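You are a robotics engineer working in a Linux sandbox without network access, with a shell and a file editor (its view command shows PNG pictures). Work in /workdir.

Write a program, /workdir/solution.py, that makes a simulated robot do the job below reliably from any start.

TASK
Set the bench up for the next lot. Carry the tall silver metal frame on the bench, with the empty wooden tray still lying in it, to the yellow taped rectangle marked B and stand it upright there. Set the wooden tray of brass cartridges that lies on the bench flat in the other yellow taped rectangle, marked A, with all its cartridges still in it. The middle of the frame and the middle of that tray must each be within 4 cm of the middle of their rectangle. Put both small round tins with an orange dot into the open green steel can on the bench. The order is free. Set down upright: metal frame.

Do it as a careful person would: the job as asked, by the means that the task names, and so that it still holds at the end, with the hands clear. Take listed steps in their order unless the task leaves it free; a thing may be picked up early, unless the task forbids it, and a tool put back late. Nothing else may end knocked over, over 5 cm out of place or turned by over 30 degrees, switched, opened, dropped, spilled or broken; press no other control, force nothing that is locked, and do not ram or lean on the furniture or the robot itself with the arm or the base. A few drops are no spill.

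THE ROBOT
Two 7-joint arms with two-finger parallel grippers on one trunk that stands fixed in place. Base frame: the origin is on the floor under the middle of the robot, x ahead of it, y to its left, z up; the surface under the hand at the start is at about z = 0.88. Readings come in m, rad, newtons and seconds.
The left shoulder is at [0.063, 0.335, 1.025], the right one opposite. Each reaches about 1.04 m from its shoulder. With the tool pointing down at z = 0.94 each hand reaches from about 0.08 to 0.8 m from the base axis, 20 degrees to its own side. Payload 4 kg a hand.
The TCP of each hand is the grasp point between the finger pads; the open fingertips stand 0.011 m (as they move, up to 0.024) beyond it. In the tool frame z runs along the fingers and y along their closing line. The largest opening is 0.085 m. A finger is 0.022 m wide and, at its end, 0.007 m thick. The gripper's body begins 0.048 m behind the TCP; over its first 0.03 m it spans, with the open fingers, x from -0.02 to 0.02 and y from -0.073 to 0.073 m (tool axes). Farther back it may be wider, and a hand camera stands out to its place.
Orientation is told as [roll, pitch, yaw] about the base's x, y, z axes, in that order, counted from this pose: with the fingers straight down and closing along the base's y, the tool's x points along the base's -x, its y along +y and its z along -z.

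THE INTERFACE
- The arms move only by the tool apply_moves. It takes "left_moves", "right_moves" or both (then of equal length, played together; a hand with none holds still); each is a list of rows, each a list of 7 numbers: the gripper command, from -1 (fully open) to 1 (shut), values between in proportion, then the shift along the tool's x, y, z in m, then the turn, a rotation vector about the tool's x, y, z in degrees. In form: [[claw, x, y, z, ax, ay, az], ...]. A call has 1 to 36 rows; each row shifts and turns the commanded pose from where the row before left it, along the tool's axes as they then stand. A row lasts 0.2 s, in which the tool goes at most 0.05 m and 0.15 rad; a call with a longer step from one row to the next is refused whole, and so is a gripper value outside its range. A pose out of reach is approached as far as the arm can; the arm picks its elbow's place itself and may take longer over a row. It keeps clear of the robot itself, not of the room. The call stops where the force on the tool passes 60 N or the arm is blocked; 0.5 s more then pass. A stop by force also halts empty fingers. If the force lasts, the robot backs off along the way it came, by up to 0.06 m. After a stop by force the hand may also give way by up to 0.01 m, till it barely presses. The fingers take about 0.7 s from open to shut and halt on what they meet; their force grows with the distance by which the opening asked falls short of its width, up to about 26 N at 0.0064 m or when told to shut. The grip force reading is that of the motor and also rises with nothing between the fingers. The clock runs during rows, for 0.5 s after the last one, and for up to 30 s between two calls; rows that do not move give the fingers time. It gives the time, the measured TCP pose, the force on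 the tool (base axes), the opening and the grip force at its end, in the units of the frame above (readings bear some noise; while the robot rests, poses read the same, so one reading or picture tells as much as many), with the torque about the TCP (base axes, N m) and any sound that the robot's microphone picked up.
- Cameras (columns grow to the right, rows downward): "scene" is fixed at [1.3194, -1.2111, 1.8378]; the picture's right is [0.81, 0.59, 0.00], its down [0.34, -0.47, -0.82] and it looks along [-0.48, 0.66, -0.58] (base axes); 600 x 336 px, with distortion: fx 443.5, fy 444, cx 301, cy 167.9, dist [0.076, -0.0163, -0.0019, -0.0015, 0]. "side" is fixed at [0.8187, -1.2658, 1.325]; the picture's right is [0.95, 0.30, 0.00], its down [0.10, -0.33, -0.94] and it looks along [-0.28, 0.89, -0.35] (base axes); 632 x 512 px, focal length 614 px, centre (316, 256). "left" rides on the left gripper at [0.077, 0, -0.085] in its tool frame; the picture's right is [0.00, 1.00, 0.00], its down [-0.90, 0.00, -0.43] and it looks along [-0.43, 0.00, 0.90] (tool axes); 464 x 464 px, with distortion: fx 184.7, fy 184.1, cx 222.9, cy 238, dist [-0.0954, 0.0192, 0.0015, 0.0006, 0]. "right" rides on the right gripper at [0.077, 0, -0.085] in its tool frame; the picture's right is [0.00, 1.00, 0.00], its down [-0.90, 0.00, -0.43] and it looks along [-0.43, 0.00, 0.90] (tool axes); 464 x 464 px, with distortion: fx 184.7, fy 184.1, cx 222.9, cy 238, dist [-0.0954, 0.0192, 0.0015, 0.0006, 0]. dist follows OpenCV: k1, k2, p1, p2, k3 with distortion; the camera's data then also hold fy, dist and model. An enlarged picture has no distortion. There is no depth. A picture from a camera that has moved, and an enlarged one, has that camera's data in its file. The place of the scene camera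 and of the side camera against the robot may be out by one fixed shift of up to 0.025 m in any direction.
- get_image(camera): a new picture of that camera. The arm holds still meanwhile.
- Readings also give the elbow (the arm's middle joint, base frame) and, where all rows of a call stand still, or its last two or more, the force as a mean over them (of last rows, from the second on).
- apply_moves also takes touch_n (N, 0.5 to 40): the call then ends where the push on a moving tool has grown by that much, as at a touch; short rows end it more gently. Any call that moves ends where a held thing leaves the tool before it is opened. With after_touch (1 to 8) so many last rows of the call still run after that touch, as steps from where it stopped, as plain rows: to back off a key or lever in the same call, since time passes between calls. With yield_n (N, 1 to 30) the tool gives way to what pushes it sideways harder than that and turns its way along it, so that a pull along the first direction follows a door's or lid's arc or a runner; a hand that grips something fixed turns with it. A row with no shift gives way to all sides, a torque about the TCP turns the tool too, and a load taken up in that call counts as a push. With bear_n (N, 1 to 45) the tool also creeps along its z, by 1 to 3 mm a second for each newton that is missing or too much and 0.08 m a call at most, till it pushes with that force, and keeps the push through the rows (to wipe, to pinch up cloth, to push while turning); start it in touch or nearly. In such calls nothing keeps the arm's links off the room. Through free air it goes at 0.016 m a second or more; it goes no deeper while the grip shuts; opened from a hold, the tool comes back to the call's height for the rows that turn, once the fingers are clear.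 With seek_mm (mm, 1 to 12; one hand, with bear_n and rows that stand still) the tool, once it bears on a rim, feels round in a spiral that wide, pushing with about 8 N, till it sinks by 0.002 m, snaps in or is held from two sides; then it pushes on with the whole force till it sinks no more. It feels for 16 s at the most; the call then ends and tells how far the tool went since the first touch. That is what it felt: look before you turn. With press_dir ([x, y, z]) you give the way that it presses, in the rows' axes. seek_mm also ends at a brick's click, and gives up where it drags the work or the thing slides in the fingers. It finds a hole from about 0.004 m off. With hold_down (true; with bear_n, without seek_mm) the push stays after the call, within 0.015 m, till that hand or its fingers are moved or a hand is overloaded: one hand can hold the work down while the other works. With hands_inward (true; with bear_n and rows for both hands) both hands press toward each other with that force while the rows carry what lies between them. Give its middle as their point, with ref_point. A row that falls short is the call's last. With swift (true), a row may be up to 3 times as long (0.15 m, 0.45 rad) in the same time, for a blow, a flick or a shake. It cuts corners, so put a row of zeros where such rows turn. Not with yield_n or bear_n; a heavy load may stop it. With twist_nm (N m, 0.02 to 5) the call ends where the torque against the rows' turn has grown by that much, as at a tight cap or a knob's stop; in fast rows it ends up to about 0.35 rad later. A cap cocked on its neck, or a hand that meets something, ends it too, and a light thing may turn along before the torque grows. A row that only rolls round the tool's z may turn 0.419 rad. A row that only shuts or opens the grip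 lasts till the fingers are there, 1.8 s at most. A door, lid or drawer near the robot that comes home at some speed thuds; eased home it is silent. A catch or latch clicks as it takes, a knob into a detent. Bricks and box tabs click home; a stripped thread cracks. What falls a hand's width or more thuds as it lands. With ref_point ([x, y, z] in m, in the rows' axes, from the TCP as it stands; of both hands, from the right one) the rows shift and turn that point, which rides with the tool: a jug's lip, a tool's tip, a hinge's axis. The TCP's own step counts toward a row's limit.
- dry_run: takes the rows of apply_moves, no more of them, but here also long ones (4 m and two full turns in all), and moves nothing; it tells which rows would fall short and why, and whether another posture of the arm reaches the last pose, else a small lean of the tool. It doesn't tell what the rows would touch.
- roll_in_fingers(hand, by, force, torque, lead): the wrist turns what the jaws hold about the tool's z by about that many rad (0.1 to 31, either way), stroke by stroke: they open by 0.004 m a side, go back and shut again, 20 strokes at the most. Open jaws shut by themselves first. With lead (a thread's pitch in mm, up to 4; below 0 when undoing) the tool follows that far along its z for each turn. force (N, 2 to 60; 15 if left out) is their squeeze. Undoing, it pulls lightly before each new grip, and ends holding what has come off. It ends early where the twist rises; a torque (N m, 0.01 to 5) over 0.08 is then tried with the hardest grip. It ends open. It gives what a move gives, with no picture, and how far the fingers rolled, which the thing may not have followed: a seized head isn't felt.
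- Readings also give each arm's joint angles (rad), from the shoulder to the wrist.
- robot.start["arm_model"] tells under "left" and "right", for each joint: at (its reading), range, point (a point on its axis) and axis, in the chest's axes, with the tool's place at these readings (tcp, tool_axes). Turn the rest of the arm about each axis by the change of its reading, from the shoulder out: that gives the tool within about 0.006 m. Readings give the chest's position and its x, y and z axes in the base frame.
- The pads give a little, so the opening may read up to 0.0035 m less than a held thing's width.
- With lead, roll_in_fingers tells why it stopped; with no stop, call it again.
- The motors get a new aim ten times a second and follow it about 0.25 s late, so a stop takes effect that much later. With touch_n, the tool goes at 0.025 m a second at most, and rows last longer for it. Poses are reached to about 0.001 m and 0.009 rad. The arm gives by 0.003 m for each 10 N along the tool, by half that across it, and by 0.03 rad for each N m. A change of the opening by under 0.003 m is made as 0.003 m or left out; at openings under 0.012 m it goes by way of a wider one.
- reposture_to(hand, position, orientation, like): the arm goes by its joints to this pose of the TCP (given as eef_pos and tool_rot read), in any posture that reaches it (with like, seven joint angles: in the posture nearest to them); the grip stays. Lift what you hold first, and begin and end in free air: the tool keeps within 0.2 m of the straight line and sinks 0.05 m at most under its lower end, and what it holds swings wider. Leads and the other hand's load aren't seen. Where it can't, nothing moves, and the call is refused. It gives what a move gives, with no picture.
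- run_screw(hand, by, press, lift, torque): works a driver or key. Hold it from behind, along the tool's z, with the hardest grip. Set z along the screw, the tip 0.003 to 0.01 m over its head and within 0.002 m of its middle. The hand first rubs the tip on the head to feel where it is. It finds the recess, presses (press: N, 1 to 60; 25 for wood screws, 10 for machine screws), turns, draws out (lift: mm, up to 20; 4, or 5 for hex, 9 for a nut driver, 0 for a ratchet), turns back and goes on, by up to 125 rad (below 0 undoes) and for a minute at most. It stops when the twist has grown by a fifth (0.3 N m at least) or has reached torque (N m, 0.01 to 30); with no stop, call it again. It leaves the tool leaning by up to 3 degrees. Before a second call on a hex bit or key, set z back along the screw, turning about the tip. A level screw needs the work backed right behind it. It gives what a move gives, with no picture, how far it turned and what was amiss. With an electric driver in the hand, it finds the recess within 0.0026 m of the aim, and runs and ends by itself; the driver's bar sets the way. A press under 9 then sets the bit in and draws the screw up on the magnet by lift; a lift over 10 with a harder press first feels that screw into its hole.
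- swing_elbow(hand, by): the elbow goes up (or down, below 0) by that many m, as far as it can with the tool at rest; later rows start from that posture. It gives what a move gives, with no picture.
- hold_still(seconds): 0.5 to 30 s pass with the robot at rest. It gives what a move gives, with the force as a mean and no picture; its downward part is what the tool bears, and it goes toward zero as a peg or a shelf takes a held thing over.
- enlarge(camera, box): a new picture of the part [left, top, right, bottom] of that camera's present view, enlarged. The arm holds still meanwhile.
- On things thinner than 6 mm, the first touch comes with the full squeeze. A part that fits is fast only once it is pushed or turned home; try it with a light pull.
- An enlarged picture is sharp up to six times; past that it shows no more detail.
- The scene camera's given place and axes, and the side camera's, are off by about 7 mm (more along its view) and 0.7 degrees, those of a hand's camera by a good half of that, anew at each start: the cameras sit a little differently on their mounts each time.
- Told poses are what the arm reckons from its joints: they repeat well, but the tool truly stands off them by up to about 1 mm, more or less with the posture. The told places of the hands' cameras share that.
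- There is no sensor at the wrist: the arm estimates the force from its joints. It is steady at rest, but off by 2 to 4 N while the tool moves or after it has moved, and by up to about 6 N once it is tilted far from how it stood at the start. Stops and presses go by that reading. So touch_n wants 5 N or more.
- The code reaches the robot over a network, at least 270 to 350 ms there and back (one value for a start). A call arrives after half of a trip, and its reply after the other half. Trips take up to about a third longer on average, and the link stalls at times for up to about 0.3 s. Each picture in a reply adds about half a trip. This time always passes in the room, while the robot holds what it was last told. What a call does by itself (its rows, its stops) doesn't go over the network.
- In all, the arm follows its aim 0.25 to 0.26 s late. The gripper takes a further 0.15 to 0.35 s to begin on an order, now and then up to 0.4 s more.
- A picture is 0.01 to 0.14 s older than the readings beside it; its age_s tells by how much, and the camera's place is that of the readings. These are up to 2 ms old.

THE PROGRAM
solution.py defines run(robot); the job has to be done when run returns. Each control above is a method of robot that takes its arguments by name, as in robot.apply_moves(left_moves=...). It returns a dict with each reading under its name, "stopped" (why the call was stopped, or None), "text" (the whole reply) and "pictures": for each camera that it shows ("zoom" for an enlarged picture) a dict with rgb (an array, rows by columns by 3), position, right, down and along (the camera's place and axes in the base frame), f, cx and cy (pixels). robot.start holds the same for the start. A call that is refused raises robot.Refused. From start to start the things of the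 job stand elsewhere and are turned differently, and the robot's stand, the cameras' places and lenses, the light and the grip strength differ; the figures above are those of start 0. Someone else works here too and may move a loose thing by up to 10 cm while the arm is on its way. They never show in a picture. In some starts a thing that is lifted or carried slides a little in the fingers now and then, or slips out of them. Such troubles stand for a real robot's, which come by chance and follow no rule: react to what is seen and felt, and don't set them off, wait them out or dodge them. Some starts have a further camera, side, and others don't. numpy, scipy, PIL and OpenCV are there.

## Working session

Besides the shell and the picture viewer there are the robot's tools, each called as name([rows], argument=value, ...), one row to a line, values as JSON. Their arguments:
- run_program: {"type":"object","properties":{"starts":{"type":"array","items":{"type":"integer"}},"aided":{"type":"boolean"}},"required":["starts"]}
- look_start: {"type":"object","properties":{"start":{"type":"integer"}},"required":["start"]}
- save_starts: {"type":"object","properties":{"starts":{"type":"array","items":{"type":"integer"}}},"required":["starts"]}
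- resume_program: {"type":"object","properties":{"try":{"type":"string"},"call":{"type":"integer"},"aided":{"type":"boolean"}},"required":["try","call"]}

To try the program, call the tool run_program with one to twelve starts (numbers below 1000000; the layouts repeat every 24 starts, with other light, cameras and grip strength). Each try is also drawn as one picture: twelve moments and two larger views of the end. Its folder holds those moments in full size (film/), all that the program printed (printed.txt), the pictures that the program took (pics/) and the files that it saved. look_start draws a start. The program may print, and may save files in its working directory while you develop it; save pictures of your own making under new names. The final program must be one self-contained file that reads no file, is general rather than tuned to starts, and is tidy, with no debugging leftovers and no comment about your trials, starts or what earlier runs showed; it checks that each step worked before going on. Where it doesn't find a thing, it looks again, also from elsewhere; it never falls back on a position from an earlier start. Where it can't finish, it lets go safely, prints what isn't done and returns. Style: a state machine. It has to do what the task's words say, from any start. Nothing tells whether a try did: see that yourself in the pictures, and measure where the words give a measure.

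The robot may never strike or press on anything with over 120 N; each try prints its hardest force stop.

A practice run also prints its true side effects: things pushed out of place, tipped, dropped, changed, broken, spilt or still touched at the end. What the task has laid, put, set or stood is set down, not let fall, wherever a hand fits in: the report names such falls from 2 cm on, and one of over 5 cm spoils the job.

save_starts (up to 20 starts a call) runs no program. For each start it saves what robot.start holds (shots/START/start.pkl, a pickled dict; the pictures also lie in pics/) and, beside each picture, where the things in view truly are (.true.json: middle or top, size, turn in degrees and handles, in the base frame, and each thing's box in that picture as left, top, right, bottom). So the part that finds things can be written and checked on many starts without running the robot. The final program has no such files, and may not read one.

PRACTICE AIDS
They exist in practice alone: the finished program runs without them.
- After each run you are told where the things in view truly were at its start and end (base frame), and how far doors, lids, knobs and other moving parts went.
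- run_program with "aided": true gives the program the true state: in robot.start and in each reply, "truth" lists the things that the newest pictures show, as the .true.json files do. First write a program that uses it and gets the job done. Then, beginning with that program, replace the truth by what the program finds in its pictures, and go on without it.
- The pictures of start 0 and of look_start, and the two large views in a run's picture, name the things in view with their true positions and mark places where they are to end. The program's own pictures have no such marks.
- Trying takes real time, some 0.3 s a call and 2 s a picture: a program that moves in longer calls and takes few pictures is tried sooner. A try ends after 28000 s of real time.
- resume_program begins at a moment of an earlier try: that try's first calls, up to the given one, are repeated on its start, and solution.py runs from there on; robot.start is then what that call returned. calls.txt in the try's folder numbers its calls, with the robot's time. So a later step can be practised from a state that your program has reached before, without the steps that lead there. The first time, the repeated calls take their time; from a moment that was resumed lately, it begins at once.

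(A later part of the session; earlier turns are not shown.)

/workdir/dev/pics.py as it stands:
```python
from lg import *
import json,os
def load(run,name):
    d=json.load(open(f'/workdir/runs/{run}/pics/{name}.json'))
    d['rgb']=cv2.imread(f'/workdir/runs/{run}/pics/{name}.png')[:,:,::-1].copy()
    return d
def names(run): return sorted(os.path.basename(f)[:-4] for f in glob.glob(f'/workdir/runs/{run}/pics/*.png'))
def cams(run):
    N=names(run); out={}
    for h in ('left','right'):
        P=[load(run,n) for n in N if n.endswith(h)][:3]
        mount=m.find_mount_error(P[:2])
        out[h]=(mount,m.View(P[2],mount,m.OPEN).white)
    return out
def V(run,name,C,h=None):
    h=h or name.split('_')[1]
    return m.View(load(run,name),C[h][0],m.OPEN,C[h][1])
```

View /workdir/v/ends.png

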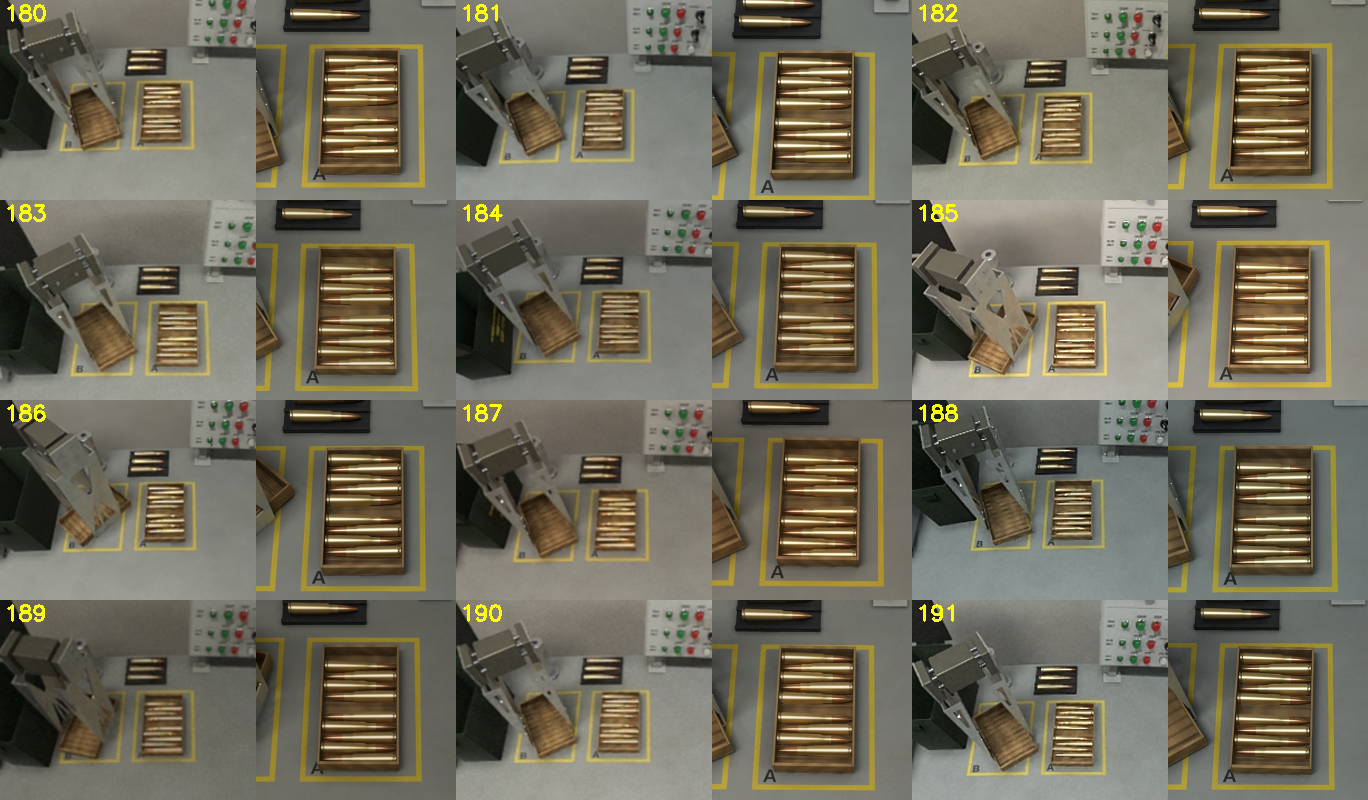

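run_program(starts=[192,193,194,195,196,197,198,199,200,201,202,203])

```text
start 192: the program ran to its end; ended at 493 s after 216 calls; force stops 0; side effects: none; picture: runs/040_start192/film.png
truly, at the start (base frame, m): metal frame middle [0.376, -0.264, 1.045], turned 88.0 degrees; taped spot B top [0.75, 0.02, 0.88], turned -90.0 degrees; part-filled wooden tray middle [0.466, -0.674, 0.893], turned 122.0 degrees; taped spot A top [0.75, -0.25, 0.88], turned -90.0 degrees; orange-dot desiccant tin middle [0.42, 0.379, 0.887], turned 87.0 degrees; orange-dot desiccant tin middle [0.33, 0.29, 0.887], turned 123.0 degrees; empty wooden tray middle [0.376, -0.264, 0.897], turned 88.0 degrees
truly, at the end (base frame, m): metal frame middle [0.759, 0.003, 1.045], turned 63.0 degrees; taped spot B top [0.75, 0.02, 0.88], turned -90.0 degrees; part-filled wooden tray middle [0.753, -0.25, 0.893], turned 90.0 degrees; taped spot A top [0.75, -0.25, 0.88], turned -90.0 degrees; orange-dot desiccant tin middle [0.832, 0.187, 0.891], turned 82.0 degrees; lot 2208 steel can top [0.874, 0.211, 0.883], turned 94.0 degrees; orange-dot desiccant tin middle [0.876, 0.224, 0.891], turned 112.0 degrees
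truly, parts that move: bench scale tare button slides from 0 (shut) to 2 (open) mm: -0 at the start, -0 to -0 on the way, -0 at the end; can lid turns from 0 (shut) to 103 (open) degrees: 103 at the start, 103 to 103 on the way, 103 at the end; left bench drawer slides from 0 (shut) to 360 (open) mm: 0 at the start, 0 to 0 on the way, 0 at the end; can latch turns from 0 (shut) to 70 (open) degrees: -0 at the start, -0 to -0 on the way, -0 at the end; reset button slides from 0 (shut) to 4 (open) mm: -0 at the start, -0 to -0 on the way, -0 at the end
Setback in bring_tin: stopped (left hand): the held thing left the tool; the commanded pose is now the measured one
The bench is set up.

start 193: the program ran to its end; ended at 466 s after 212 calls; force stops 0; side effects: none; picture: runs/040_start193/film.png
truly, at the start (base frame, m): metal frame middle [0.515, 0.041, 1.045], turned 30.0 degrees; taped spot B top [0.8, 0.07, 0.88], turned -90.0 degrees; part-filled wooden tray middle [0.643, -0.529, 0.893], turned -147.0 degrees; taped spot A top [0.8, -0.2, 0.88], turned -90.0 degrees; orange-dot desiccant tin middle [0.476, 0.313, 0.887], turned 11.0 degrees; lot 2208 steel can top [0.8, 0.31, 0.883], turned 90.0 degrees; orange-dot desiccant tin middle [0.555, 0.503, 0.887], turned 153.0 degrees; empty wooden tray middle [0.515, 0.041, 0.897], turned 30.0 degrees
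truly, at the end (base frame, m): metal frame middle [0.801, 0.072, 1.045], turned 63.0 degrees; taped spot B top [0.8, 0.07, 0.88], turned -90.0 degrees; part-filled wooden tray middle [0.799, -0.2, 0.893], turned -90.0 degrees; taped spot A top [0.8, -0.2, 0.88], turned -90.0 degrees; orange-dot desiccant tin middle [0.798, 0.293, 0.891], turned 33.0 degrees; lot 2208 steel can top [0.8, 0.31, 0.883], turned 90.0 degrees; orange-dot desiccant tin middle [0.742, 0.292, 0.891], turned 101.0 degrees
truly, parts that move: bench scale tare button slides from 0 (shut) to 2 (open) mm: -0 at the start, -0 to -0 on the way, -0 at the end; left bench drawer slides from 0 (shut) to 360 (open) mm: 0 at the start, 0 to 0 on the way, 0 at the end; can lid turns from 0 (shut) to 103 (open) degrees: 103 at the start, 103 to 103 on the way, 103 at the end; can latch turns from 0 (shut) to 70 (open) degrees: -0 at the start, -0 to -0 on the way, -0 at the end
Setback in bring_tin: stopped in row 8 (left hand): the held thing left the tool; the commanded pose is now the measured one
Setback in bring_tin: stopped in row 5 (left hand): the held thing left the tool; the commanded pose is now the measured one
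Setback in bring_tin: stopped in row 5 (left hand): the held thing left the tool; the commanded pose is now the measured one
The bench is set up.

start 194: the program ran to its end; ended at 442 s after 202 calls; force stops 0; side effects: desiccant was dropped, not set down; orange-dot desiccant tin was let fall 7 cm into its place; picture: runs/040_start194/film.png
truly, at the start (base frame, m): metal frame middle [0.422, 0.072, 1.045], turned 53.0 degrees; taped spot B top [0.75, 0.07, 0.88], turned -90.0 degrees; part-filled wooden tray middle [0.402, -0.443, 0.893], turned -143.0 degrees; taped spot A top [0.75, -0.2, 0.88], turned -90.0 degrees; orange-dot desiccant tin middle [0.374, 0.261, 0.887], turned -60.0 degrees; orange-dot desiccant tin middle [0.325, 0.344, 0.887], turned 74.0 degrees; empty wooden tray middle [0.422, 0.072, 0.897], turned 53.0 degrees; brass cartridge middle [0.35, -0.374, 0.893], turned -50.0 degrees; brass cartridge middle [0.337, -0.357, 0.893], turned -50.0 degrees; brass cartridge middle [0.376, -0.409, 0.893], turned -50.0 degrees; brass cartridge middle [0.363, -0.391, 0.893], turned -50.0 degrees
truly, at the end (base frame, m): metal frame middle [0.758, 0.064, 1.045], turned -58.0 degrees; taped spot B top [0.75, 0.07, 0.88], turned -90.0 degrees; part-filled wooden tray middle [0.749, -0.195, 0.893], turned -91.0 degrees; taped spot A top [0.75, -0.2, 0.88], turned -90.0 degrees; orange-dot desiccant tin middle [0.751, 0.291, 0.91], turned 10.0 degrees; lot 2208 steel can top [0.75, 0.31, 0.883], turned 90.0 degrees; orange-dot desiccant tin middle [0.699, 0.29, 0.891], turned 76.0 degrees
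truly, parts that move: bench scale tare button slides from 0 (shut) to 2 (open) mm: -0 at the start, -0 to -0 on the way, -0 at the end; left bench drawer slides from 0 (shut) to 360 (open) mm: 0 at the start, 0 to 0 on the way, 0 at the end; can lid turns from 0 (shut) to 103 (open) degrees: 103 at the start, 103 to 103 on the way, 103 at the end; can latch turns from 0 (shut) to 70 (open) degrees: -0 at the start, -0 to -0 on the way, -0 at the end; right bench drawer slides from 0 (shut) to 360 (open) mm: 0 at the start, 0 to 0 on the way, 0 at the end
Setback in lower_tin: stopped in row 9 (left hand): the held thing left the tool; the commanded pose is now the measured one
Not done: a tin fell into the can and was not set down

start 195: the program ran to its end; ended at 424 s after 192 calls; force stops 0; side effects: none; picture: runs/040_start195/film.png
truly, at the start (base frame, m): metal frame middle [0.543, 0.007, 1.045], turned 71.0 degrees; taped spot B top [0.8, 0.02, 0.88], turned -90.0 degrees; part-filled wooden tray middle [0.466, -0.415, 0.893], turned -173.0 degrees; taped spot A top [0.8, -0.25, 0.88], turned -90.0 degrees; orange-dot desiccant tin middle [0.408, 0.352, 0.887], turned 129.0 degrees; lot 2208 steel can top [0.8, 0.26, 0.883], turned 90.0 degrees; orange-dot desiccant tin middle [0.561, 0.449, 0.887], turned 72.0 degrees; brass cartridge middle [0.452, -0.308, 0.893], turned -80.0 degrees; brass cartridge middle [0.455, -0.329, 0.893], turned -80.0 degrees; brass cartridge middle [0.458, -0.351, 0.893], turned -80.0 degrees; empty wooden tray middle [0.543, 0.007, 0.897], turned 71.0 degrees; brass cartridge middle [0.461, -0.372, 0.893], turned -80.0 degrees; brass cartridge middle [0.463, -0.394, 0.893], turned -80.0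 degrees
truly, at the end (base frame, m): metal frame middle [0.804, 0.02, 1.045], turned 64.0 degrees; taped spot B top [0.8, 0.02, 0.88], turned -90.0 degrees; part-filled wooden tray middle [0.807, -0.251, 0.893], turned 91.0 degrees; taped spot A top [0.8, -0.25, 0.88], turned -90.0 degrees; orange-dot desiccant tin middle [0.803, 0.24, 0.891], turned 123.0 degrees; lot 2208 steel can top [0.8, 0.26, 0.883], turned 90.0 degrees; orange-dot desiccant tin middle [0.742, 0.239, 0.891], turned 41.0 degrees
truly, parts that move: bench scale tare button slides from 0 (shut) to 2 (open) mm: -0 at the start, -0 to -0 on the way, -0 at the end; left bench drawer slides from 0 (shut) to 360 (open) mm: 0 at the start, 0 to 0 on the way, 0 at the end; can lid turns from 0 (shut) to 103 (open) degrees: 103 at the start, 103 to 103 on the way, 103 at the end; can latch turns from 0 (shut) to 70 (open) degrees: -0 at the start, -0 to -0 on the way, -0 at the end
The bench is set up.

start 196: the program ran to its end; ended at 421 s after 192 calls; force stops 0; side effects: none; picture: runs/040_start196/film.png
truly, at the start (base frame, m): metal frame middle [0.524, 0.021, 1.045], turned -96.0 degrees; taped spot B top [0.8, 0.07, 0.88], turned -90.0 degrees; part-filled wooden tray middle [0.615, -0.627, 0.893], turned -83.0 degrees; taped spot A top [0.8, -0.2, 0.88], turned -90.0 degrees; orange-dot desiccant tin middle [0.496, 0.243, 0.887], turned -124.0 degrees; lot 2208 steel can top [0.8, 0.31, 0.883], turned 90.0 degrees; orange-dot desiccant tin middle [0.522, 0.411, 0.887], turned -111.0 degrees; empty wooden tray middle [0.524, 0.021, 0.897], turned -96.0 degrees
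truly, at the end (base frame, m): metal frame middle [0.785, 0.067, 1.045], turned -60.0 degrees; taped spot B top [0.8, 0.07, 0.88], turned -90.0 degrees; part-filled wooden tray middle [0.798, -0.199, 0.893], turned -90.0 degrees; taped spot A top [0.8, -0.2, 0.88], turned -90.0 degrees; orange-dot desiccant tin middle [0.734, 0.292, 0.891], turned -106.0 degrees; lot 2208 steel can top [0.8, 0.31, 0.883], turned 90.0 degrees; orange-dot desiccant tin middle [0.804, 0.29, 0.891], turned -90.0 degrees
truly, parts that move: bench scale tare button slides from 0 (shut) to 2 (open) mm: -0 at the start, -0 to -0 on the way, -0 at the end; left bench drawer slides from 0 (shut) to 360 (open) mm: 0 at the start, 0 to 0 on the way, 0 at the end; can lid turns from 0 (shut) to 103 (open) degrees: 103 at the start, 103 to 103 on the way, 103 at the end; can latch turns from 0 (shut) to 70 (open) degrees: -0 at the start, -0 to -0 on the way, -0 at the end; right bench drawer slides from 0 (shut) to 360 (open) mm: 0 at the start, 0 to 0 on the way, 0 at the end
The bench is set up.

start 197: the program ran to its end; ended at 481 s after 219 calls; force stops 0; side effects: none; picture: runs/040_start197/film.png
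truly, at the start (base frame, m): metal frame middle [0.429, 0.056, 1.045], turned -134.0 degrees; taped spot B top [0.75, 0.07, 0.88], turned -90.0 degrees; part-filled wooden tray middle [0.524, -0.532, 0.893], turned -110.0 degrees; taped spot A top [0.75, -0.2, 0.88], turned -90.0 degrees; orange-dot desiccant tin middle [0.494, 0.405, 0.887], turned -12.0 degrees; lot 2208 steel can top [0.75, 0.31, 0.883], turned 90.0 degrees; orange-dot desiccant tin middle [0.367, 0.292, 0.887], turned 107.0 degrees; empty wooden tray middle [0.429, 0.056, 0.897], turned -134.0 degrees
truly, at the end (base frame, m): metal frame middle [0.75, 0.069, 1.045], turned 122.0 degrees; taped spot B top [0.75, 0.07, 0.88], turned -90.0 degrees; part-filled wooden tray middle [0.751, -0.194, 0.893], turned -90.0 degrees; taped spot A top [0.75, -0.2, 0.88], turned -90.0 degrees; orange-dot desiccant tin middle [0.69, 0.29, 0.891], turned 3.0 degrees; lot 2208 steel can top [0.75, 0.31, 0.883], turned 90.0 degrees; orange-dot desiccant tin middle [0.756, 0.287, 0.891], turned -177.0 degrees
truly, parts that move: bench scale tare button slides from 0 (shut) to 2 (open) mm: -0 at the start, -0 to -0 on the way, -0 at the end; left bench drawer slides from 0 (shut) to 360 (open) mm: 0 at the start, 0 to 0 on the way, 0 at the end; can lid turns from 0 (shut) to 103 (open) degrees: 103 at the start, 103 to 103 on the way, 103 at the end; can latch turns from 0 (shut) to 70 (open) degrees: -0 at the start, -0 to -0 on the way, -0 at the end; right bench drawer slides from 0 (shut) to 360 (open) mm: 0 at the start, 0 to 0 on the way, 0 at the end
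Setback in grasp: the jaws are 0.000 m apart, so they do not hold the tin
The bench is set up.

start 198: the program ran to its end; ended at 354 s after 154 calls; force stops 0; side effects: none; picture: runs/040_start198/film.png
truly, at the start (base frame, m): metal frame middle [0.495, 0.044, 1.045], turned -16.0 degrees; taped spot B top [0.8, 0.12, 0.88], turned -90.0 degrees; part-filled wooden tray middle [0.593, -0.445, 0.893], turned -108.0 degrees; taped spot A top [0.8, -0.15, 0.88], turned -90.0 degrees; orange-dot desiccant tin middle [0.508, 0.467, 0.887], turned 0.0 degrees; orange-dot desiccant tin middle [0.495, 0.272, 0.887], turned -47.0 degrees; empty wooden tray middle [0.495, 0.044, 0.897], turned -16.0 degrees
truly, at the end (base frame, m): metal frame middle [0.812, 0.108, 1.045], turned -63.0 degrees; taped spot B top [0.8, 0.12, 0.88], turned -90.0 degrees; part-filled wooden tray middle [0.798, -0.151, 0.893], turned -91.0 degrees; taped spot A top [0.8, -0.15, 0.88], turned -90.0 degrees; orange-dot desiccant tin middle [0.69, 0.302, 0.891], turned -51.0 degrees; lot 2208 steel can top [0.743, 0.325, 0.883], turned 95.0 degrees; orange-dot desiccant tin middle [0.755, 0.342, 0.891], turned -46.0 degrees
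truly, parts that move: bench scale tare button slides from 0 (shut) to 2 (open) mm: -0 at the start, -0 to -0 on the way, -0 at the end; left bench drawer slides from 0 (shut) to 360 (open) mm: 0 at the start, 0 to 0 on the way, 0 at the end; can lid turns from 0 (shut) to 103 (open) degrees: 103 at the start, 103 to 103 on the way, 103 at the end; can latch turns from 0 (shut) to 70 (open) degrees: -0 at the start, -0 to -0 on the way, -0 at the end; right bench drawer slides from 0 (shut) to 360 (open) mm: 0 at the start, 0 to 0 on the way, 0 at the end
The bench is set up.

start 199: the program ran to its end; ended at 577 s after 265 calls; force stops 0; side effects: none; picture: runs/040_start199/film.png
truly, at the start (base frame, m): metal frame middle [0.408, 0.055, 1.045], turned 10.0 degrees; taped spot B top [0.75, 0.07, 0.88], turned -90.0 degrees; part-filled wooden tray middle [0.398, -0.438, 0.893], turned -170.0 degrees; taped spot A top [0.75, -0.2, 0.88], turned -90.0 degrees; orange-dot desiccant tin middle [0.471, 0.345, 0.887], turned 64.0 degrees; orange-dot desiccant tin middle [0.446, 0.456, 0.887], turned 36.0 degrees; can lid middle [0.588, 0.308, 1.209], turned to 103.0 degrees (shut 0.0, open 103.0); can latch middle [0.597, 0.308, 1.372], turned to -0.0 degrees (shut 0.0, open 70.0); empty wooden tray middle [0.408, 0.055, 0.897], turned 10.0 degrees; brass cartridge middle [0.379, -0.332, 0.893], turned -77.0 degrees; brass cartridge middle [0.383, -0.353, 0.893], turned -77.0 degrees
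truly, at the end (base frame, m): metal frame middle [0.746, 0.068, 1.045], turned -57.0 degrees; taped spot B top [0.75, 0.07, 0.88], turned -90.0 degrees; part-filled wooden tray middle [0.744, -0.2, 0.893], turned 91.0 degrees; taped spot A top [0.75, -0.2, 0.88], turned -90.0 degrees; orange-dot desiccant tin middle [0.775, 0.271, 0.891], turned 117.0 degrees; orange-dot desiccant tin middle [0.716, 0.267, 0.891], turned 27.0 degrees; can latch middle [0.597, 0.308, 1.372], turned to -0.0 degrees (shut 0.0, open 70.0); can lid middle [0.588, 0.308, 1.209], turned to 103.0 degrees (shut 0.0, open 103.0)
truly, parts that move: can lid turns from 0 (shut) to 103 (open) degrees: 103 at the start, 103 to 103 on the way, 103 at the end; can latch turns from 0 (shut) to 70 (open) degrees: -0 at the start, -0 to -0 on the way, -0 at the end; bench scale tare button slides from 0 (shut) to 2 (open) mm: -0 at the start, -0 to -0 on the way, -0 at the end; left bench drawer slides from 0 (shut) to 360 (open) mm: 0 at the start, 0 to 0 on the way, 0 at the end; right bench drawer slides from 0 (shut) to 360 (open) mm: 0 at the start, 0 to 0 on the way, 0 at the end; grey belt start button slides from 0 (shut) to 4 (open) mm: -0 at the start, -0 to -0 on the way, -0 at the end; reset button slides from 0 (shut) to 4 (open) mm: -0 at the start, -0 to -0 on the way, -0 at the end
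Setback in bring_tin: stopped in row 7 (left hand): the held thing left the tool; the commanded pose is now the measured one
Setback in bring_tin: stopped (left hand): the held thing left the tool; the commanded pose is now the measured one
The bench is set up.

start 200: the program ran to its end; ended at 358 s after 151 calls; force stops 0; side effects: none; picture: runs/040_start200/film.png
truly, at the start (base frame, m): metal frame middle [0.424, -0.213, 1.045], turned 4.0 degrees; taped spot B top [0.8, 0.07, 0.88], turned -90.0 degrees; part-filled wooden tray middle [0.556, -0.474, 0.893], turned 34.0 degrees; taped spot A top [0.8, -0.2, 0.88], turned -90.0 degrees; orange-dot desiccant tin middle [0.61, 0.1, 0.887], turned 46.0 degrees; lot 2208 steel can top [0.8, 0.31, 0.883], turned 90.0 degrees; orange-dot desiccant tin middle [0.462, 0.108, 0.887], turned -155.0 degrees; empty wooden tray middle [0.424, -0.213, 0.897], turned 4.0 degrees
truly, at the end (base frame, m): metal frame middle [0.8, 0.072, 1.045], turned 64.0 degrees; taped spot B top [0.8, 0.07, 0.88], turned -90.0 degrees; part-filled wooden tray middle [0.799, -0.196, 0.893], turned 91.0 degrees; taped spot A top [0.8, -0.2, 0.88], turned -90.0 degrees; orange-dot desiccant tin middle [0.744, 0.292, 0.891], turned 81.0 degrees; lot 2208 steel can top [0.8, 0.31, 0.883], turned 90.0 degrees; orange-dot desiccant tin middle [0.8, 0.289, 0.891], turned -107.0 degrees
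truly, parts that move: can lid turns from 0 (shut) to 103 (open) degrees: 103 at the start, 103 to 103 on the way, 103 at the end; can latch turns from 0 (shut) to 70 (open) degrees: -0 at the start, -0 to -0 on the way, -0 at the end; bench scale tare button slides from 0 (shut) to 2 (open) mm: -0 at the start, -0 to -0 on the way, -0 at the end; left bench drawer slides from 0 (shut) to 360 (open) mm: 0 at the start, 0 to 0 on the way, 0 at the end
The bench is set up.

start 201: the program ran to its end; ended at 535 s after 239 calls; force stops 0; side effects: none; picture: runs/040_start201/film.png
truly, at the start (base frame, m): metal frame middle [0.403, -0.196, 1.045], turned 36.0 degrees; taped spot B top [0.75, 0.07, 0.88], turned -90.0 degrees; part-filled wooden tray middle [0.416, -0.465, 0.893], turned 133.0 degrees; taped spot A top [0.75, -0.2, 0.88], turned -90.0 degrees; orange-dot desiccant tin middle [0.401, 0.065, 0.887], turned -149.0 degrees; orange-dot desiccant tin middle [0.377, 0.362, 0.887], turned 69.0 degrees; empty wooden tray middle [0.403, -0.196, 0.897], turned 36.0 degrees; brass cartridge middle [0.495, -0.391, 0.893], turned -134.0 degrees; brass cartridge middle [0.463, -0.421, 0.893], turned -134.0 degrees
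truly, at the end (base frame, m): metal frame middle [0.754, 0.067, 1.045], turned -58.0 degrees; taped spot B top [0.75, 0.07, 0.88], turned -90.0 degrees; part-filled wooden tray middle [0.752, -0.201, 0.893], turned 90.0 degrees; taped spot A top [0.75, -0.2, 0.88], turned -90.0 degrees; orange-dot desiccant tin middle [0.686, 0.29, 0.891], turned -99.0 degrees; lot 2208 steel can top [0.75, 0.31, 0.883], turned 90.0 degrees; orange-dot desiccant tin middle [0.749, 0.29, 0.891], turned 62.0 degrees
truly, parts that move: can lid turns from 0 (shut) to 103 (open) degrees: 103 at the start, 103 to 103 on the way, 103 at the end; can latch turns from 0 (shut) to 70 (open) degrees: -0 at the start, -0 to -0 on the way, -0 at the end; bench scale tare button slides from 0 (shut) to 2 (open) mm: -0 at the start, -0 to -0 on the way, -0 at the end; right bench drawer slides from 0 (shut) to 360 (open) mm: 0 at the start, 0 to 0 on the way, 0 at the end; left bench drawer slides from 0 (shut) to 360 (open) mm: 0 at the start, 0 to 0 on the way, 0 at the end; reset button slides from 0 (shut) to 4 (open) mm: -0 at the start, -0 to -0 on the way, -0 at the end
The bench is set up.

start 202: the program ran to its end; ended at 521 s after 230 calls; force stops 0; side effects: none; picture: runs/040_start202/film.png
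truly, at the start (base frame, m): metal frame middle [0.494, -0.187, 1.045], turned -72.0 degrees; taped spot B top [0.8, 0.07, 0.88], turned -90.0 degrees; part-filled wooden tray middle [0.559, -0.465, 0.893], turned 74.0 degrees; taped spot A top [0.8, -0.2, 0.88], turned -90.0 degrees; orange-dot desiccant tin middle [0.494, 0.134, 0.887], turned 151.0 degrees; lot 2208 steel can top [0.822, 0.267, 0.883], turned -88.0 degrees; orange-dot desiccant tin middle [0.428, 0.491, 0.887], turned -164.0 degrees; can lid middle [0.632, 0.261, 1.209], turned to 103.0 degrees (shut 0.0, open 103.0); can latch middle [0.64, 0.261, 1.372], turned to -0.0 degrees (shut 0.0, open 70.0); empty wooden tray middle [0.494, -0.187, 0.897], turned -72.0 degrees
truly, at the end (base frame, m): metal frame middle [0.798, 0.046, 1.045], turned -63.0 degrees; taped spot B top [0.8, 0.07, 0.88], turned -90.0 degrees; part-filled wooden tray middle [0.8, -0.202, 0.893], turned 90.0 degrees; taped spot A top [0.8, -0.2, 0.88], turned -90.0 degrees; orange-dot desiccant tin middle [0.758, 0.229, 0.891], turned -153.0 degrees; lot 2208 steel can top [0.822, 0.267, 0.883], turned -88.0 degrees; orange-dot desiccant tin middle [0.757, 0.23, 0.905], turned -169.0 degrees; can latch middle [0.64, 0.261, 1.372], turned to -0.0 degrees (shut 0.0, open 70.0); can lid middle [0.632, 0.261, 1.209], turned to 103.0 degrees (shut 0.0, open 103.0)
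truly, parts that move: can lid turns from 0 (shut) to 103 (open) degrees: 103 at the start, 103 to 103 on the way, 103 at the end; can latch turns from 0 (shut) to 70 (open) degrees: -0 at the start, -0 to -0 on the way, -0 at the end; bench scale tare button slides from 0 (shut) to 2 (open) mm: -0 at the start, -0 to -0 on the way, -0 at the end; left bench drawer slides from 0 (shut) to 360 (open) mm: 0 at the start, 0 to 0 on the way, 0 at the end
Setback in grasp: the jaws are 0.000 m apart, so they do not hold the tin
The bench is set up.

start 203: the program ran to its end; ended at 350 s after 152 calls; force stops 0; side effects: none; picture: runs/040_start203/film.png
truly, at the start (base frame, m): metal frame middle [0.533, 0.038, 1.045], turned -28.0 degrees; taped spot B top [0.8, 0.12, 0.88], turned -90.0 degrees; part-filled wooden tray middle [0.704, -0.395, 0.893], turned 87.0 degrees; taped spot A top [0.8, -0.15, 0.88], turned -90.0 degrees; orange-dot desiccant tin middle [0.534, 0.415, 0.887], turned -152.0 degrees; lot 2208 steel can top [0.837, 0.328, 0.883], turned 86.0 degrees; orange-dot desiccant tin middle [0.481, 0.178, 0.887], turned 3.0 degrees; empty wooden tray middle [0.533, 0.038, 0.897], turned -28.0 degrees
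truly, at the end (base frame, m): metal frame middle [0.813, 0.099, 1.045], turned -62.0 degrees; taped spot B top [0.8, 0.12, 0.88], turned -90.0 degrees; part-filled wooden tray middle [0.801, -0.158, 0.893], turned 90.0 degrees; taped spot A top [0.8, -0.15, 0.88], turned -90.0 degrees; orange-dot desiccant tin middle [0.787, 0.312, 0.891], turned -148.0 degrees; lot 2208 steel can top [0.837, 0.328, 0.883], turned 86.0 degrees; orange-dot desiccant tin middle [0.85, 0.314, 0.891], turned -96.0 degrees
truly, parts that move: bench scale tare button slides from 0 (shut) to 2 (open) mm: -0 at the start, -0 to -0 on the way, -0 at the end; left bench drawer slides from 0 (shut) to 360 (open) mm: 0 at the start, 0 to 0 on the way, 0 at the end; can lid turns from 0 (shut) to 103 (open) degrees: 103 at the start, 103 to 103 on the way, 103 at the end; can latch turns from 0 (shut) to 70 (open) degrees: -0 at the start, -0 to -0 on the way, -0 at the end; right bench drawer slides from 0 (shut) to 360 (open) mm: 0 at the start, 0 to 0 on the way, 0 at the end
The bench is set up.
```

```bash
cd /workdir && md5sum solution.py old/final_v4.py && wc -l solution.py && python3 dev/ends.py 040 && ls && ls -d runs/* 2>/dev/null | tail -15; cat dev/ends.py
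```

```text
1fb0ac33a54d8fa3666a61e08b995f2d  solution.py
1fb0ac33a54d8fa3666a61e08b995f2d  old/final_v4.py
1747 solution.py
dev
old
pics
runs
shots
solution.py
src
start0
v
runs/039_start189
runs/039_start190
runs/039_start191
runs/040_start192
runs/040_start193
runs/040_start194
runs/040_start195
runs/040_start196
runs/040_start197
runs/040_start198
runs/040_start199
runs/040_start200
runs/040_start201
runs/040_start202
runs/040_start203
import sys,os
sys.path.insert(0,'/workdir/dev')
from pics import *
ims=[]
for d in sorted(glob.glob(f'/workdir/runs/{sys.argv[1]}_start*')):
    run=os.path.basename(d); N=names(run)
    r=[n for n in N if n.endswith('right') and np.linalg.norm(np.subtract(json.load(open(f'{d}/pics/{n}.json'))['position'],[.332,-.268,1.547]))<.03][-1]
    z=[n for n in N if n.endswith('zoom') and n>r]
    a=cv2.resize(cv2.imread(f'{d}/pics/{r}.png')[50:230,60:290],(256,200),interpolation=cv2.INTER_CUBIC)
    b=cv2.resize(cv2.imread(f'{d}/pics/{z[0]}.png'),(200,200),interpolation=cv2.INTER_AREA)
    im=np.hstack([a,b]); cv2.putText(im,run[-3:],(4,20),0,.7,(0,255,255),2); ims.append(im)
cv2.imwrite('/workdir/v/ends.png',np.vstack([np.hstack(ims[k:k+3]) for k in range(0,len(ims),3)]))
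```

View /workdir/v/ends.png

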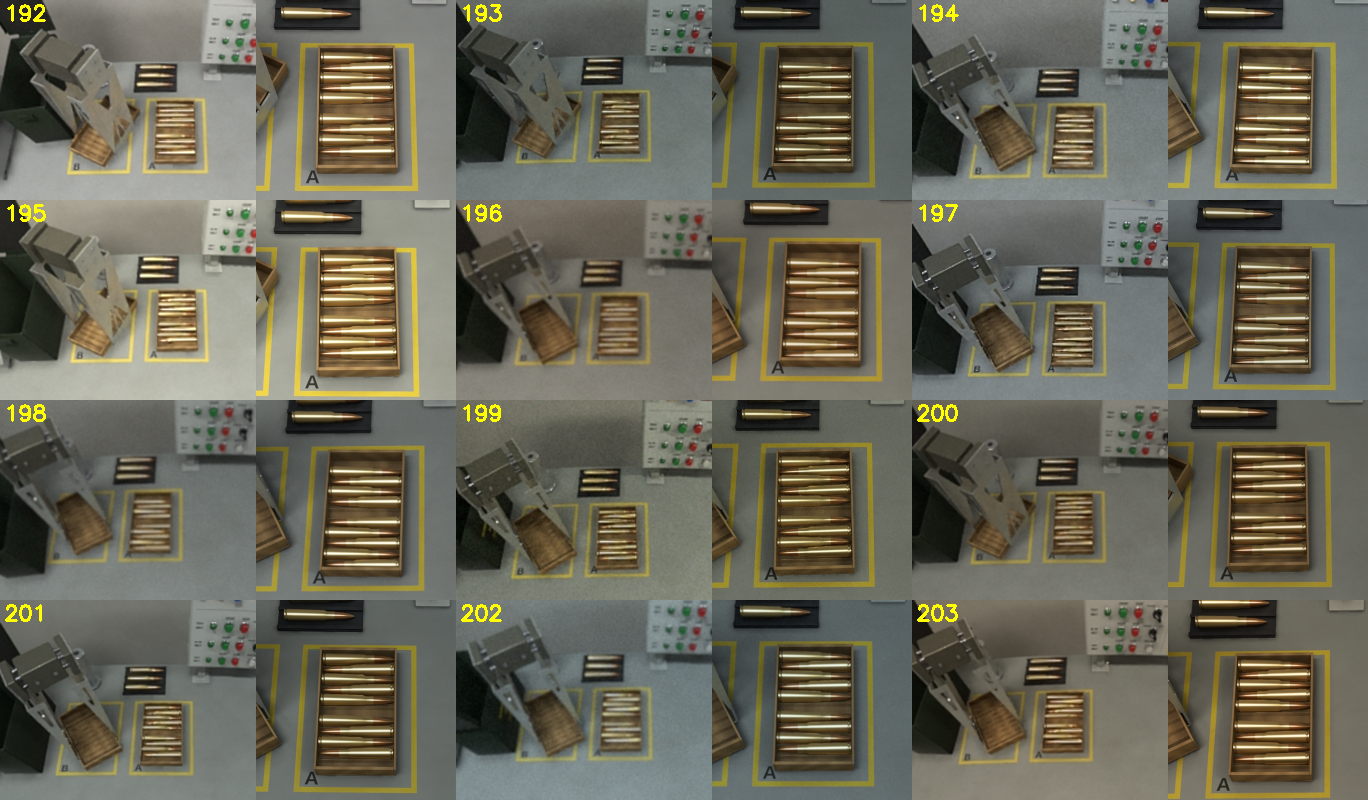

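```bash
cd /workdir && ls runs/040_start194 runs/040_start194/pics | head -120; cat runs/040_start194/printed.txt; cat runs/040_start194/calls.txt | cut -c1-220
```

```text
runs/040_start194:
calls.txt
film
film.png
pics
printed.txt
solution.py

runs/040_start194/pics:
000_left.json
000_left.png
000_right.json
000_right.png
000_scene.json
000_scene.png
000_side.json
000_side.png
007_left.json
007_left.png
014_right.json
014_right.png
017_left.json
017_left.png
018_right.json
018_right.png
019_zoom.json
019_zoom.png
021_zoom.json
021_zoom.png
022_zoom.json
022_zoom.png
024_zoom.json
024_zoom.png
025_zoom.json
025_zoom.png
032_left.json
032_left.png
037_left.json
037_left.png
040_left.json
040_left.png
048_left.json
048_left.png
053_left.json
053_left.png
056_left.json
056_left.png
064_left.json
064_left.png
065_right.json
065_right.png
066_zoom.json
066_zoom.png
067_zoom.json
067_zoom.png
079_left.json
079_left.png
081_left.json
081_left.png
089_left.json
089_left.png
103_left.json
103_left.png
104_right.json
104_right.png
105_zoom.json
105_zoom.png
106_zoom.json
106_zoom.png
108_zoom.json
108_zoom.png
109_zoom.json
109_zoom.png
110_zoom.json
110_zoom.png
111_zoom.json
111_zoom.png
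112_zoom.json
112_zoom.png
113_zoom.json
113_zoom.png
118_left.json
118_left.png
124_left.json
124_left.png
126_left.json
126_left.png
128_left.json
128_left.png
161_left.json
161_left.png
162_right.json
162_right.png
163_zoom.json
163_zoom.png
164_zoom.json
164_zoom.png
172_right.json
172_right.png
175_right.json
175_right.png
177_right.json
177_right.png
211_left.json
211_left.png
212_right.json
212_right.png
213_zoom.json
213_zoom.png
214_zoom.json
214_zoom.png
221_left.json
221_left.png
223_left.json
223_left.png
226_left.json
226_left.png
239_left.json
239_left.png
240_right.json
Setback in lower_tin: stopped in row 9 (left hand): the held thing left the tool; the commanded pose is now the measured one
Not done: a tin fell into the can and was not set down
1 2.9 s reposture_to
2 5.9 s reposture_to
3 9.0 s reposture_to
4 12.0 s reposture_to
5 12.3 s get_image
6 15.8 s reposture_to
7 18.8 s reposture_to
8 21.8 s reposture_to
9 24.9 s reposture_to
10 25.2 s get_image
11 26.7 s reposture_to
12 27.8 s reposture_to
13 28.1 s get_image
14 28.7 s get_image
15 30.4 s enlarge
16 34.8 s enlarge
17 36.7 s enlarge
18 37.3 s enlarge
19 37.8 s enlarge
20 40.4 s reposture_to
21 42.7 s reposture_to
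22 45.6 s reposture_to
23 48.4 s reposture_to
24 48.8 s get_image
25 54.5 s reposture_to
26 56.0 s apply_moves
27 58.8 s reposture_to
28 59.2 s get_image
29 62.5 s apply_moves
30 62.8 s get_image
31 66.5 s apply_moves
32 68.9 s apply_moves
33 71.3 s apply_moves
34 73.6 s reposture_to
35 76.5 s reposture_to
36 76.9 s get_image
37 87.7 s apply_moves
38 89.0 s apply_moves
39 92.3 s apply_moves
40 92.6 s get_image
41 96.0 s apply_moves
42 96.4 s get_image
43 99.2 s reposture_to
44 101.8 s reposture_to
45 103.2 s apply_moves
46 105.6 s reposture_to
47 107.9 s reposture_to
48 108.2 s get_image
49 108.8 s get_image
50 110.4 s enlarge
51 115.7 s enlarge
52 122.3 s reposture_to
53 124.7 s reposture_to
54 126.1 s apply_moves
55 129.4 s reposture_to
56 132.5 s reposture_to
57 134.8 s reposture_to
58 137.1 s reposture_to
59 137.5 s get_image
60 140.7 s apply_moves
61 141.1 s get_image
62 144.8 s apply_moves
63 146.8 s apply_moves
64 149.2 s apply_moves
65 151.3 s reposture_to
66 154.2 s reposture_to
67 154.5 s get_image
68 161.7 s apply_moves
69 163.5 s apply_moves
70 167.2 s apply_moves
71 170.2 s reposture_to
72 173.1 s reposture_to
73 176.1 s reposture_to
74 179.1 s reposture_to
75 180.5 s apply_moves
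76 182.9 s reposture_to
77 185.2 s reposture_to
78 185.6 s get_image
79 186.1 s get_image
80 187.7 s enlarge
81 193.0 s enlarge
82 193.6 s enlarge
83 194.2 s enlarge
84 194.7 s enlarge
85 195.3 s enlarge
86 195.9 s enlarge
87 196.5 s enlarge
88 199.0 s reposture_to
89 201.4 s reposture_to
90 204.0 s reposture_to
91 204.4 s get_image
92 209.6 s reposture_to
93 212.4 s reposture_to
94 214.9 s reposture_to
95 217.3 s reposture_to
96 217.7 s get_image
97 220.7 s apply_moves
98 221.1 s get_image
99 224.3 s apply_moves
100 224.6 s get_image
101 227.1 s apply_moves
102 229.8 s apply_moves
103 231.1 s apply_moves
104 232.3 s apply_moves
105 233.6 s apply_moves
106 234.9 s apply_moves
107 236.2 s apply_moves
108 237.4 s apply_moves
109 238.9 s apply_moves
110 240.2 s apply_moves
111 241.4 s apply_moves
112 242.7 s apply_moves
113 244.0 s apply_moves
114 245.4 s apply_moves
115 246.6 s apply_moves
116 248.1 s apply_moves
117 249.4 s apply_moves
118 250.8 s apply_moves
119 252.2 s apply_moves
120 253.6 s apply_moves
121 254.9 s apply_moves
122 256.2 s apply_moves
123 258.4 s apply_moves
124 261.1 s apply_moves
125 263.5 s apply_moves
126 265.8 s reposture_to
127 268.2 s reposture_to
128 270.5 s reposture_to
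129 270.9 s get_image
130 271.4 s get_image
131 273.0 s enlarge
132 278.5 s enlarge
133 282.9 s reposture_to
134 285.3 s reposture_to
135 288.6 s reposture_to
136 291.4 s reposture_to
137 294.1 s reposture_to
138 295.9 s reposture_to
139 296.3 s get_image
140 300.1 s apply_moves
141 300.4 s get_image
142 304.5 s apply_moves
143 304.9 s get_image
144 307.6 s apply_moves
145 310.3 s apply_moves
146 312.6 s apply_moves
147 314.3 s apply_moves
148 315.9 s apply_moves
149 317.4 s apply_moves
150 319.0 s apply_moves
151 320.5 s apply_moves
152 322.1 s apply_moves
153 324.4 s apply_moves
154 326.1 s apply_moves
155 327.8 s apply_moves
156 329.4 s apply_moves
157 330.9 s apply_moves
158 332.5 s apply_moves
159 334.7 s apply_moves
160 336.2 s apply_moves
161 338.5 s apply_moves
162 340.0 s apply_moves
163 341.5 s apply_moves
164 343.0 s apply_moves
165 344.5 s apply_moves
166 346.8 s apply_moves
167 349.7 s apply_moves
168 352.1 s apply_moves
169 354.5 s reposture_to
170 356.8 s reposture_to
171 360.2 s reposture_to
172 363.5 s reposture_to
173 366.8 s reposture_to
174 367.1 s get_image
175 367.6 s get_image
176 369.3 s enlarge
177 374.6 s enlarge
178 378.7 s reposture_to
179 381.1 s reposture_to
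180 382.7 s apply_moves
181 386.0 s reposture_to
182 388.7 s reposture_to
183 389.1 s get_image
184 392.2 s apply_moves
185 392.6 s get_image
186 396.8 s apply_moves
187 397.2 s get_image
188 398.8 s apply_moves
189 411.7 s apply_moves
190 416.4 s apply_moves
191 417.8 s apply_moves
192 420.3 s apply_moves
193 422.4 s reposture_to
194 424.6 s reposture_to
195 426.7 s reposture_to
196 428.6 s apply_moves
197 430.9 s reposture_to
198 433.2 s reposture_to
199 433.6 s get_image
200 434.1 s get_image
201 435.7 s enlarge
202 441.2 s enlarge
```

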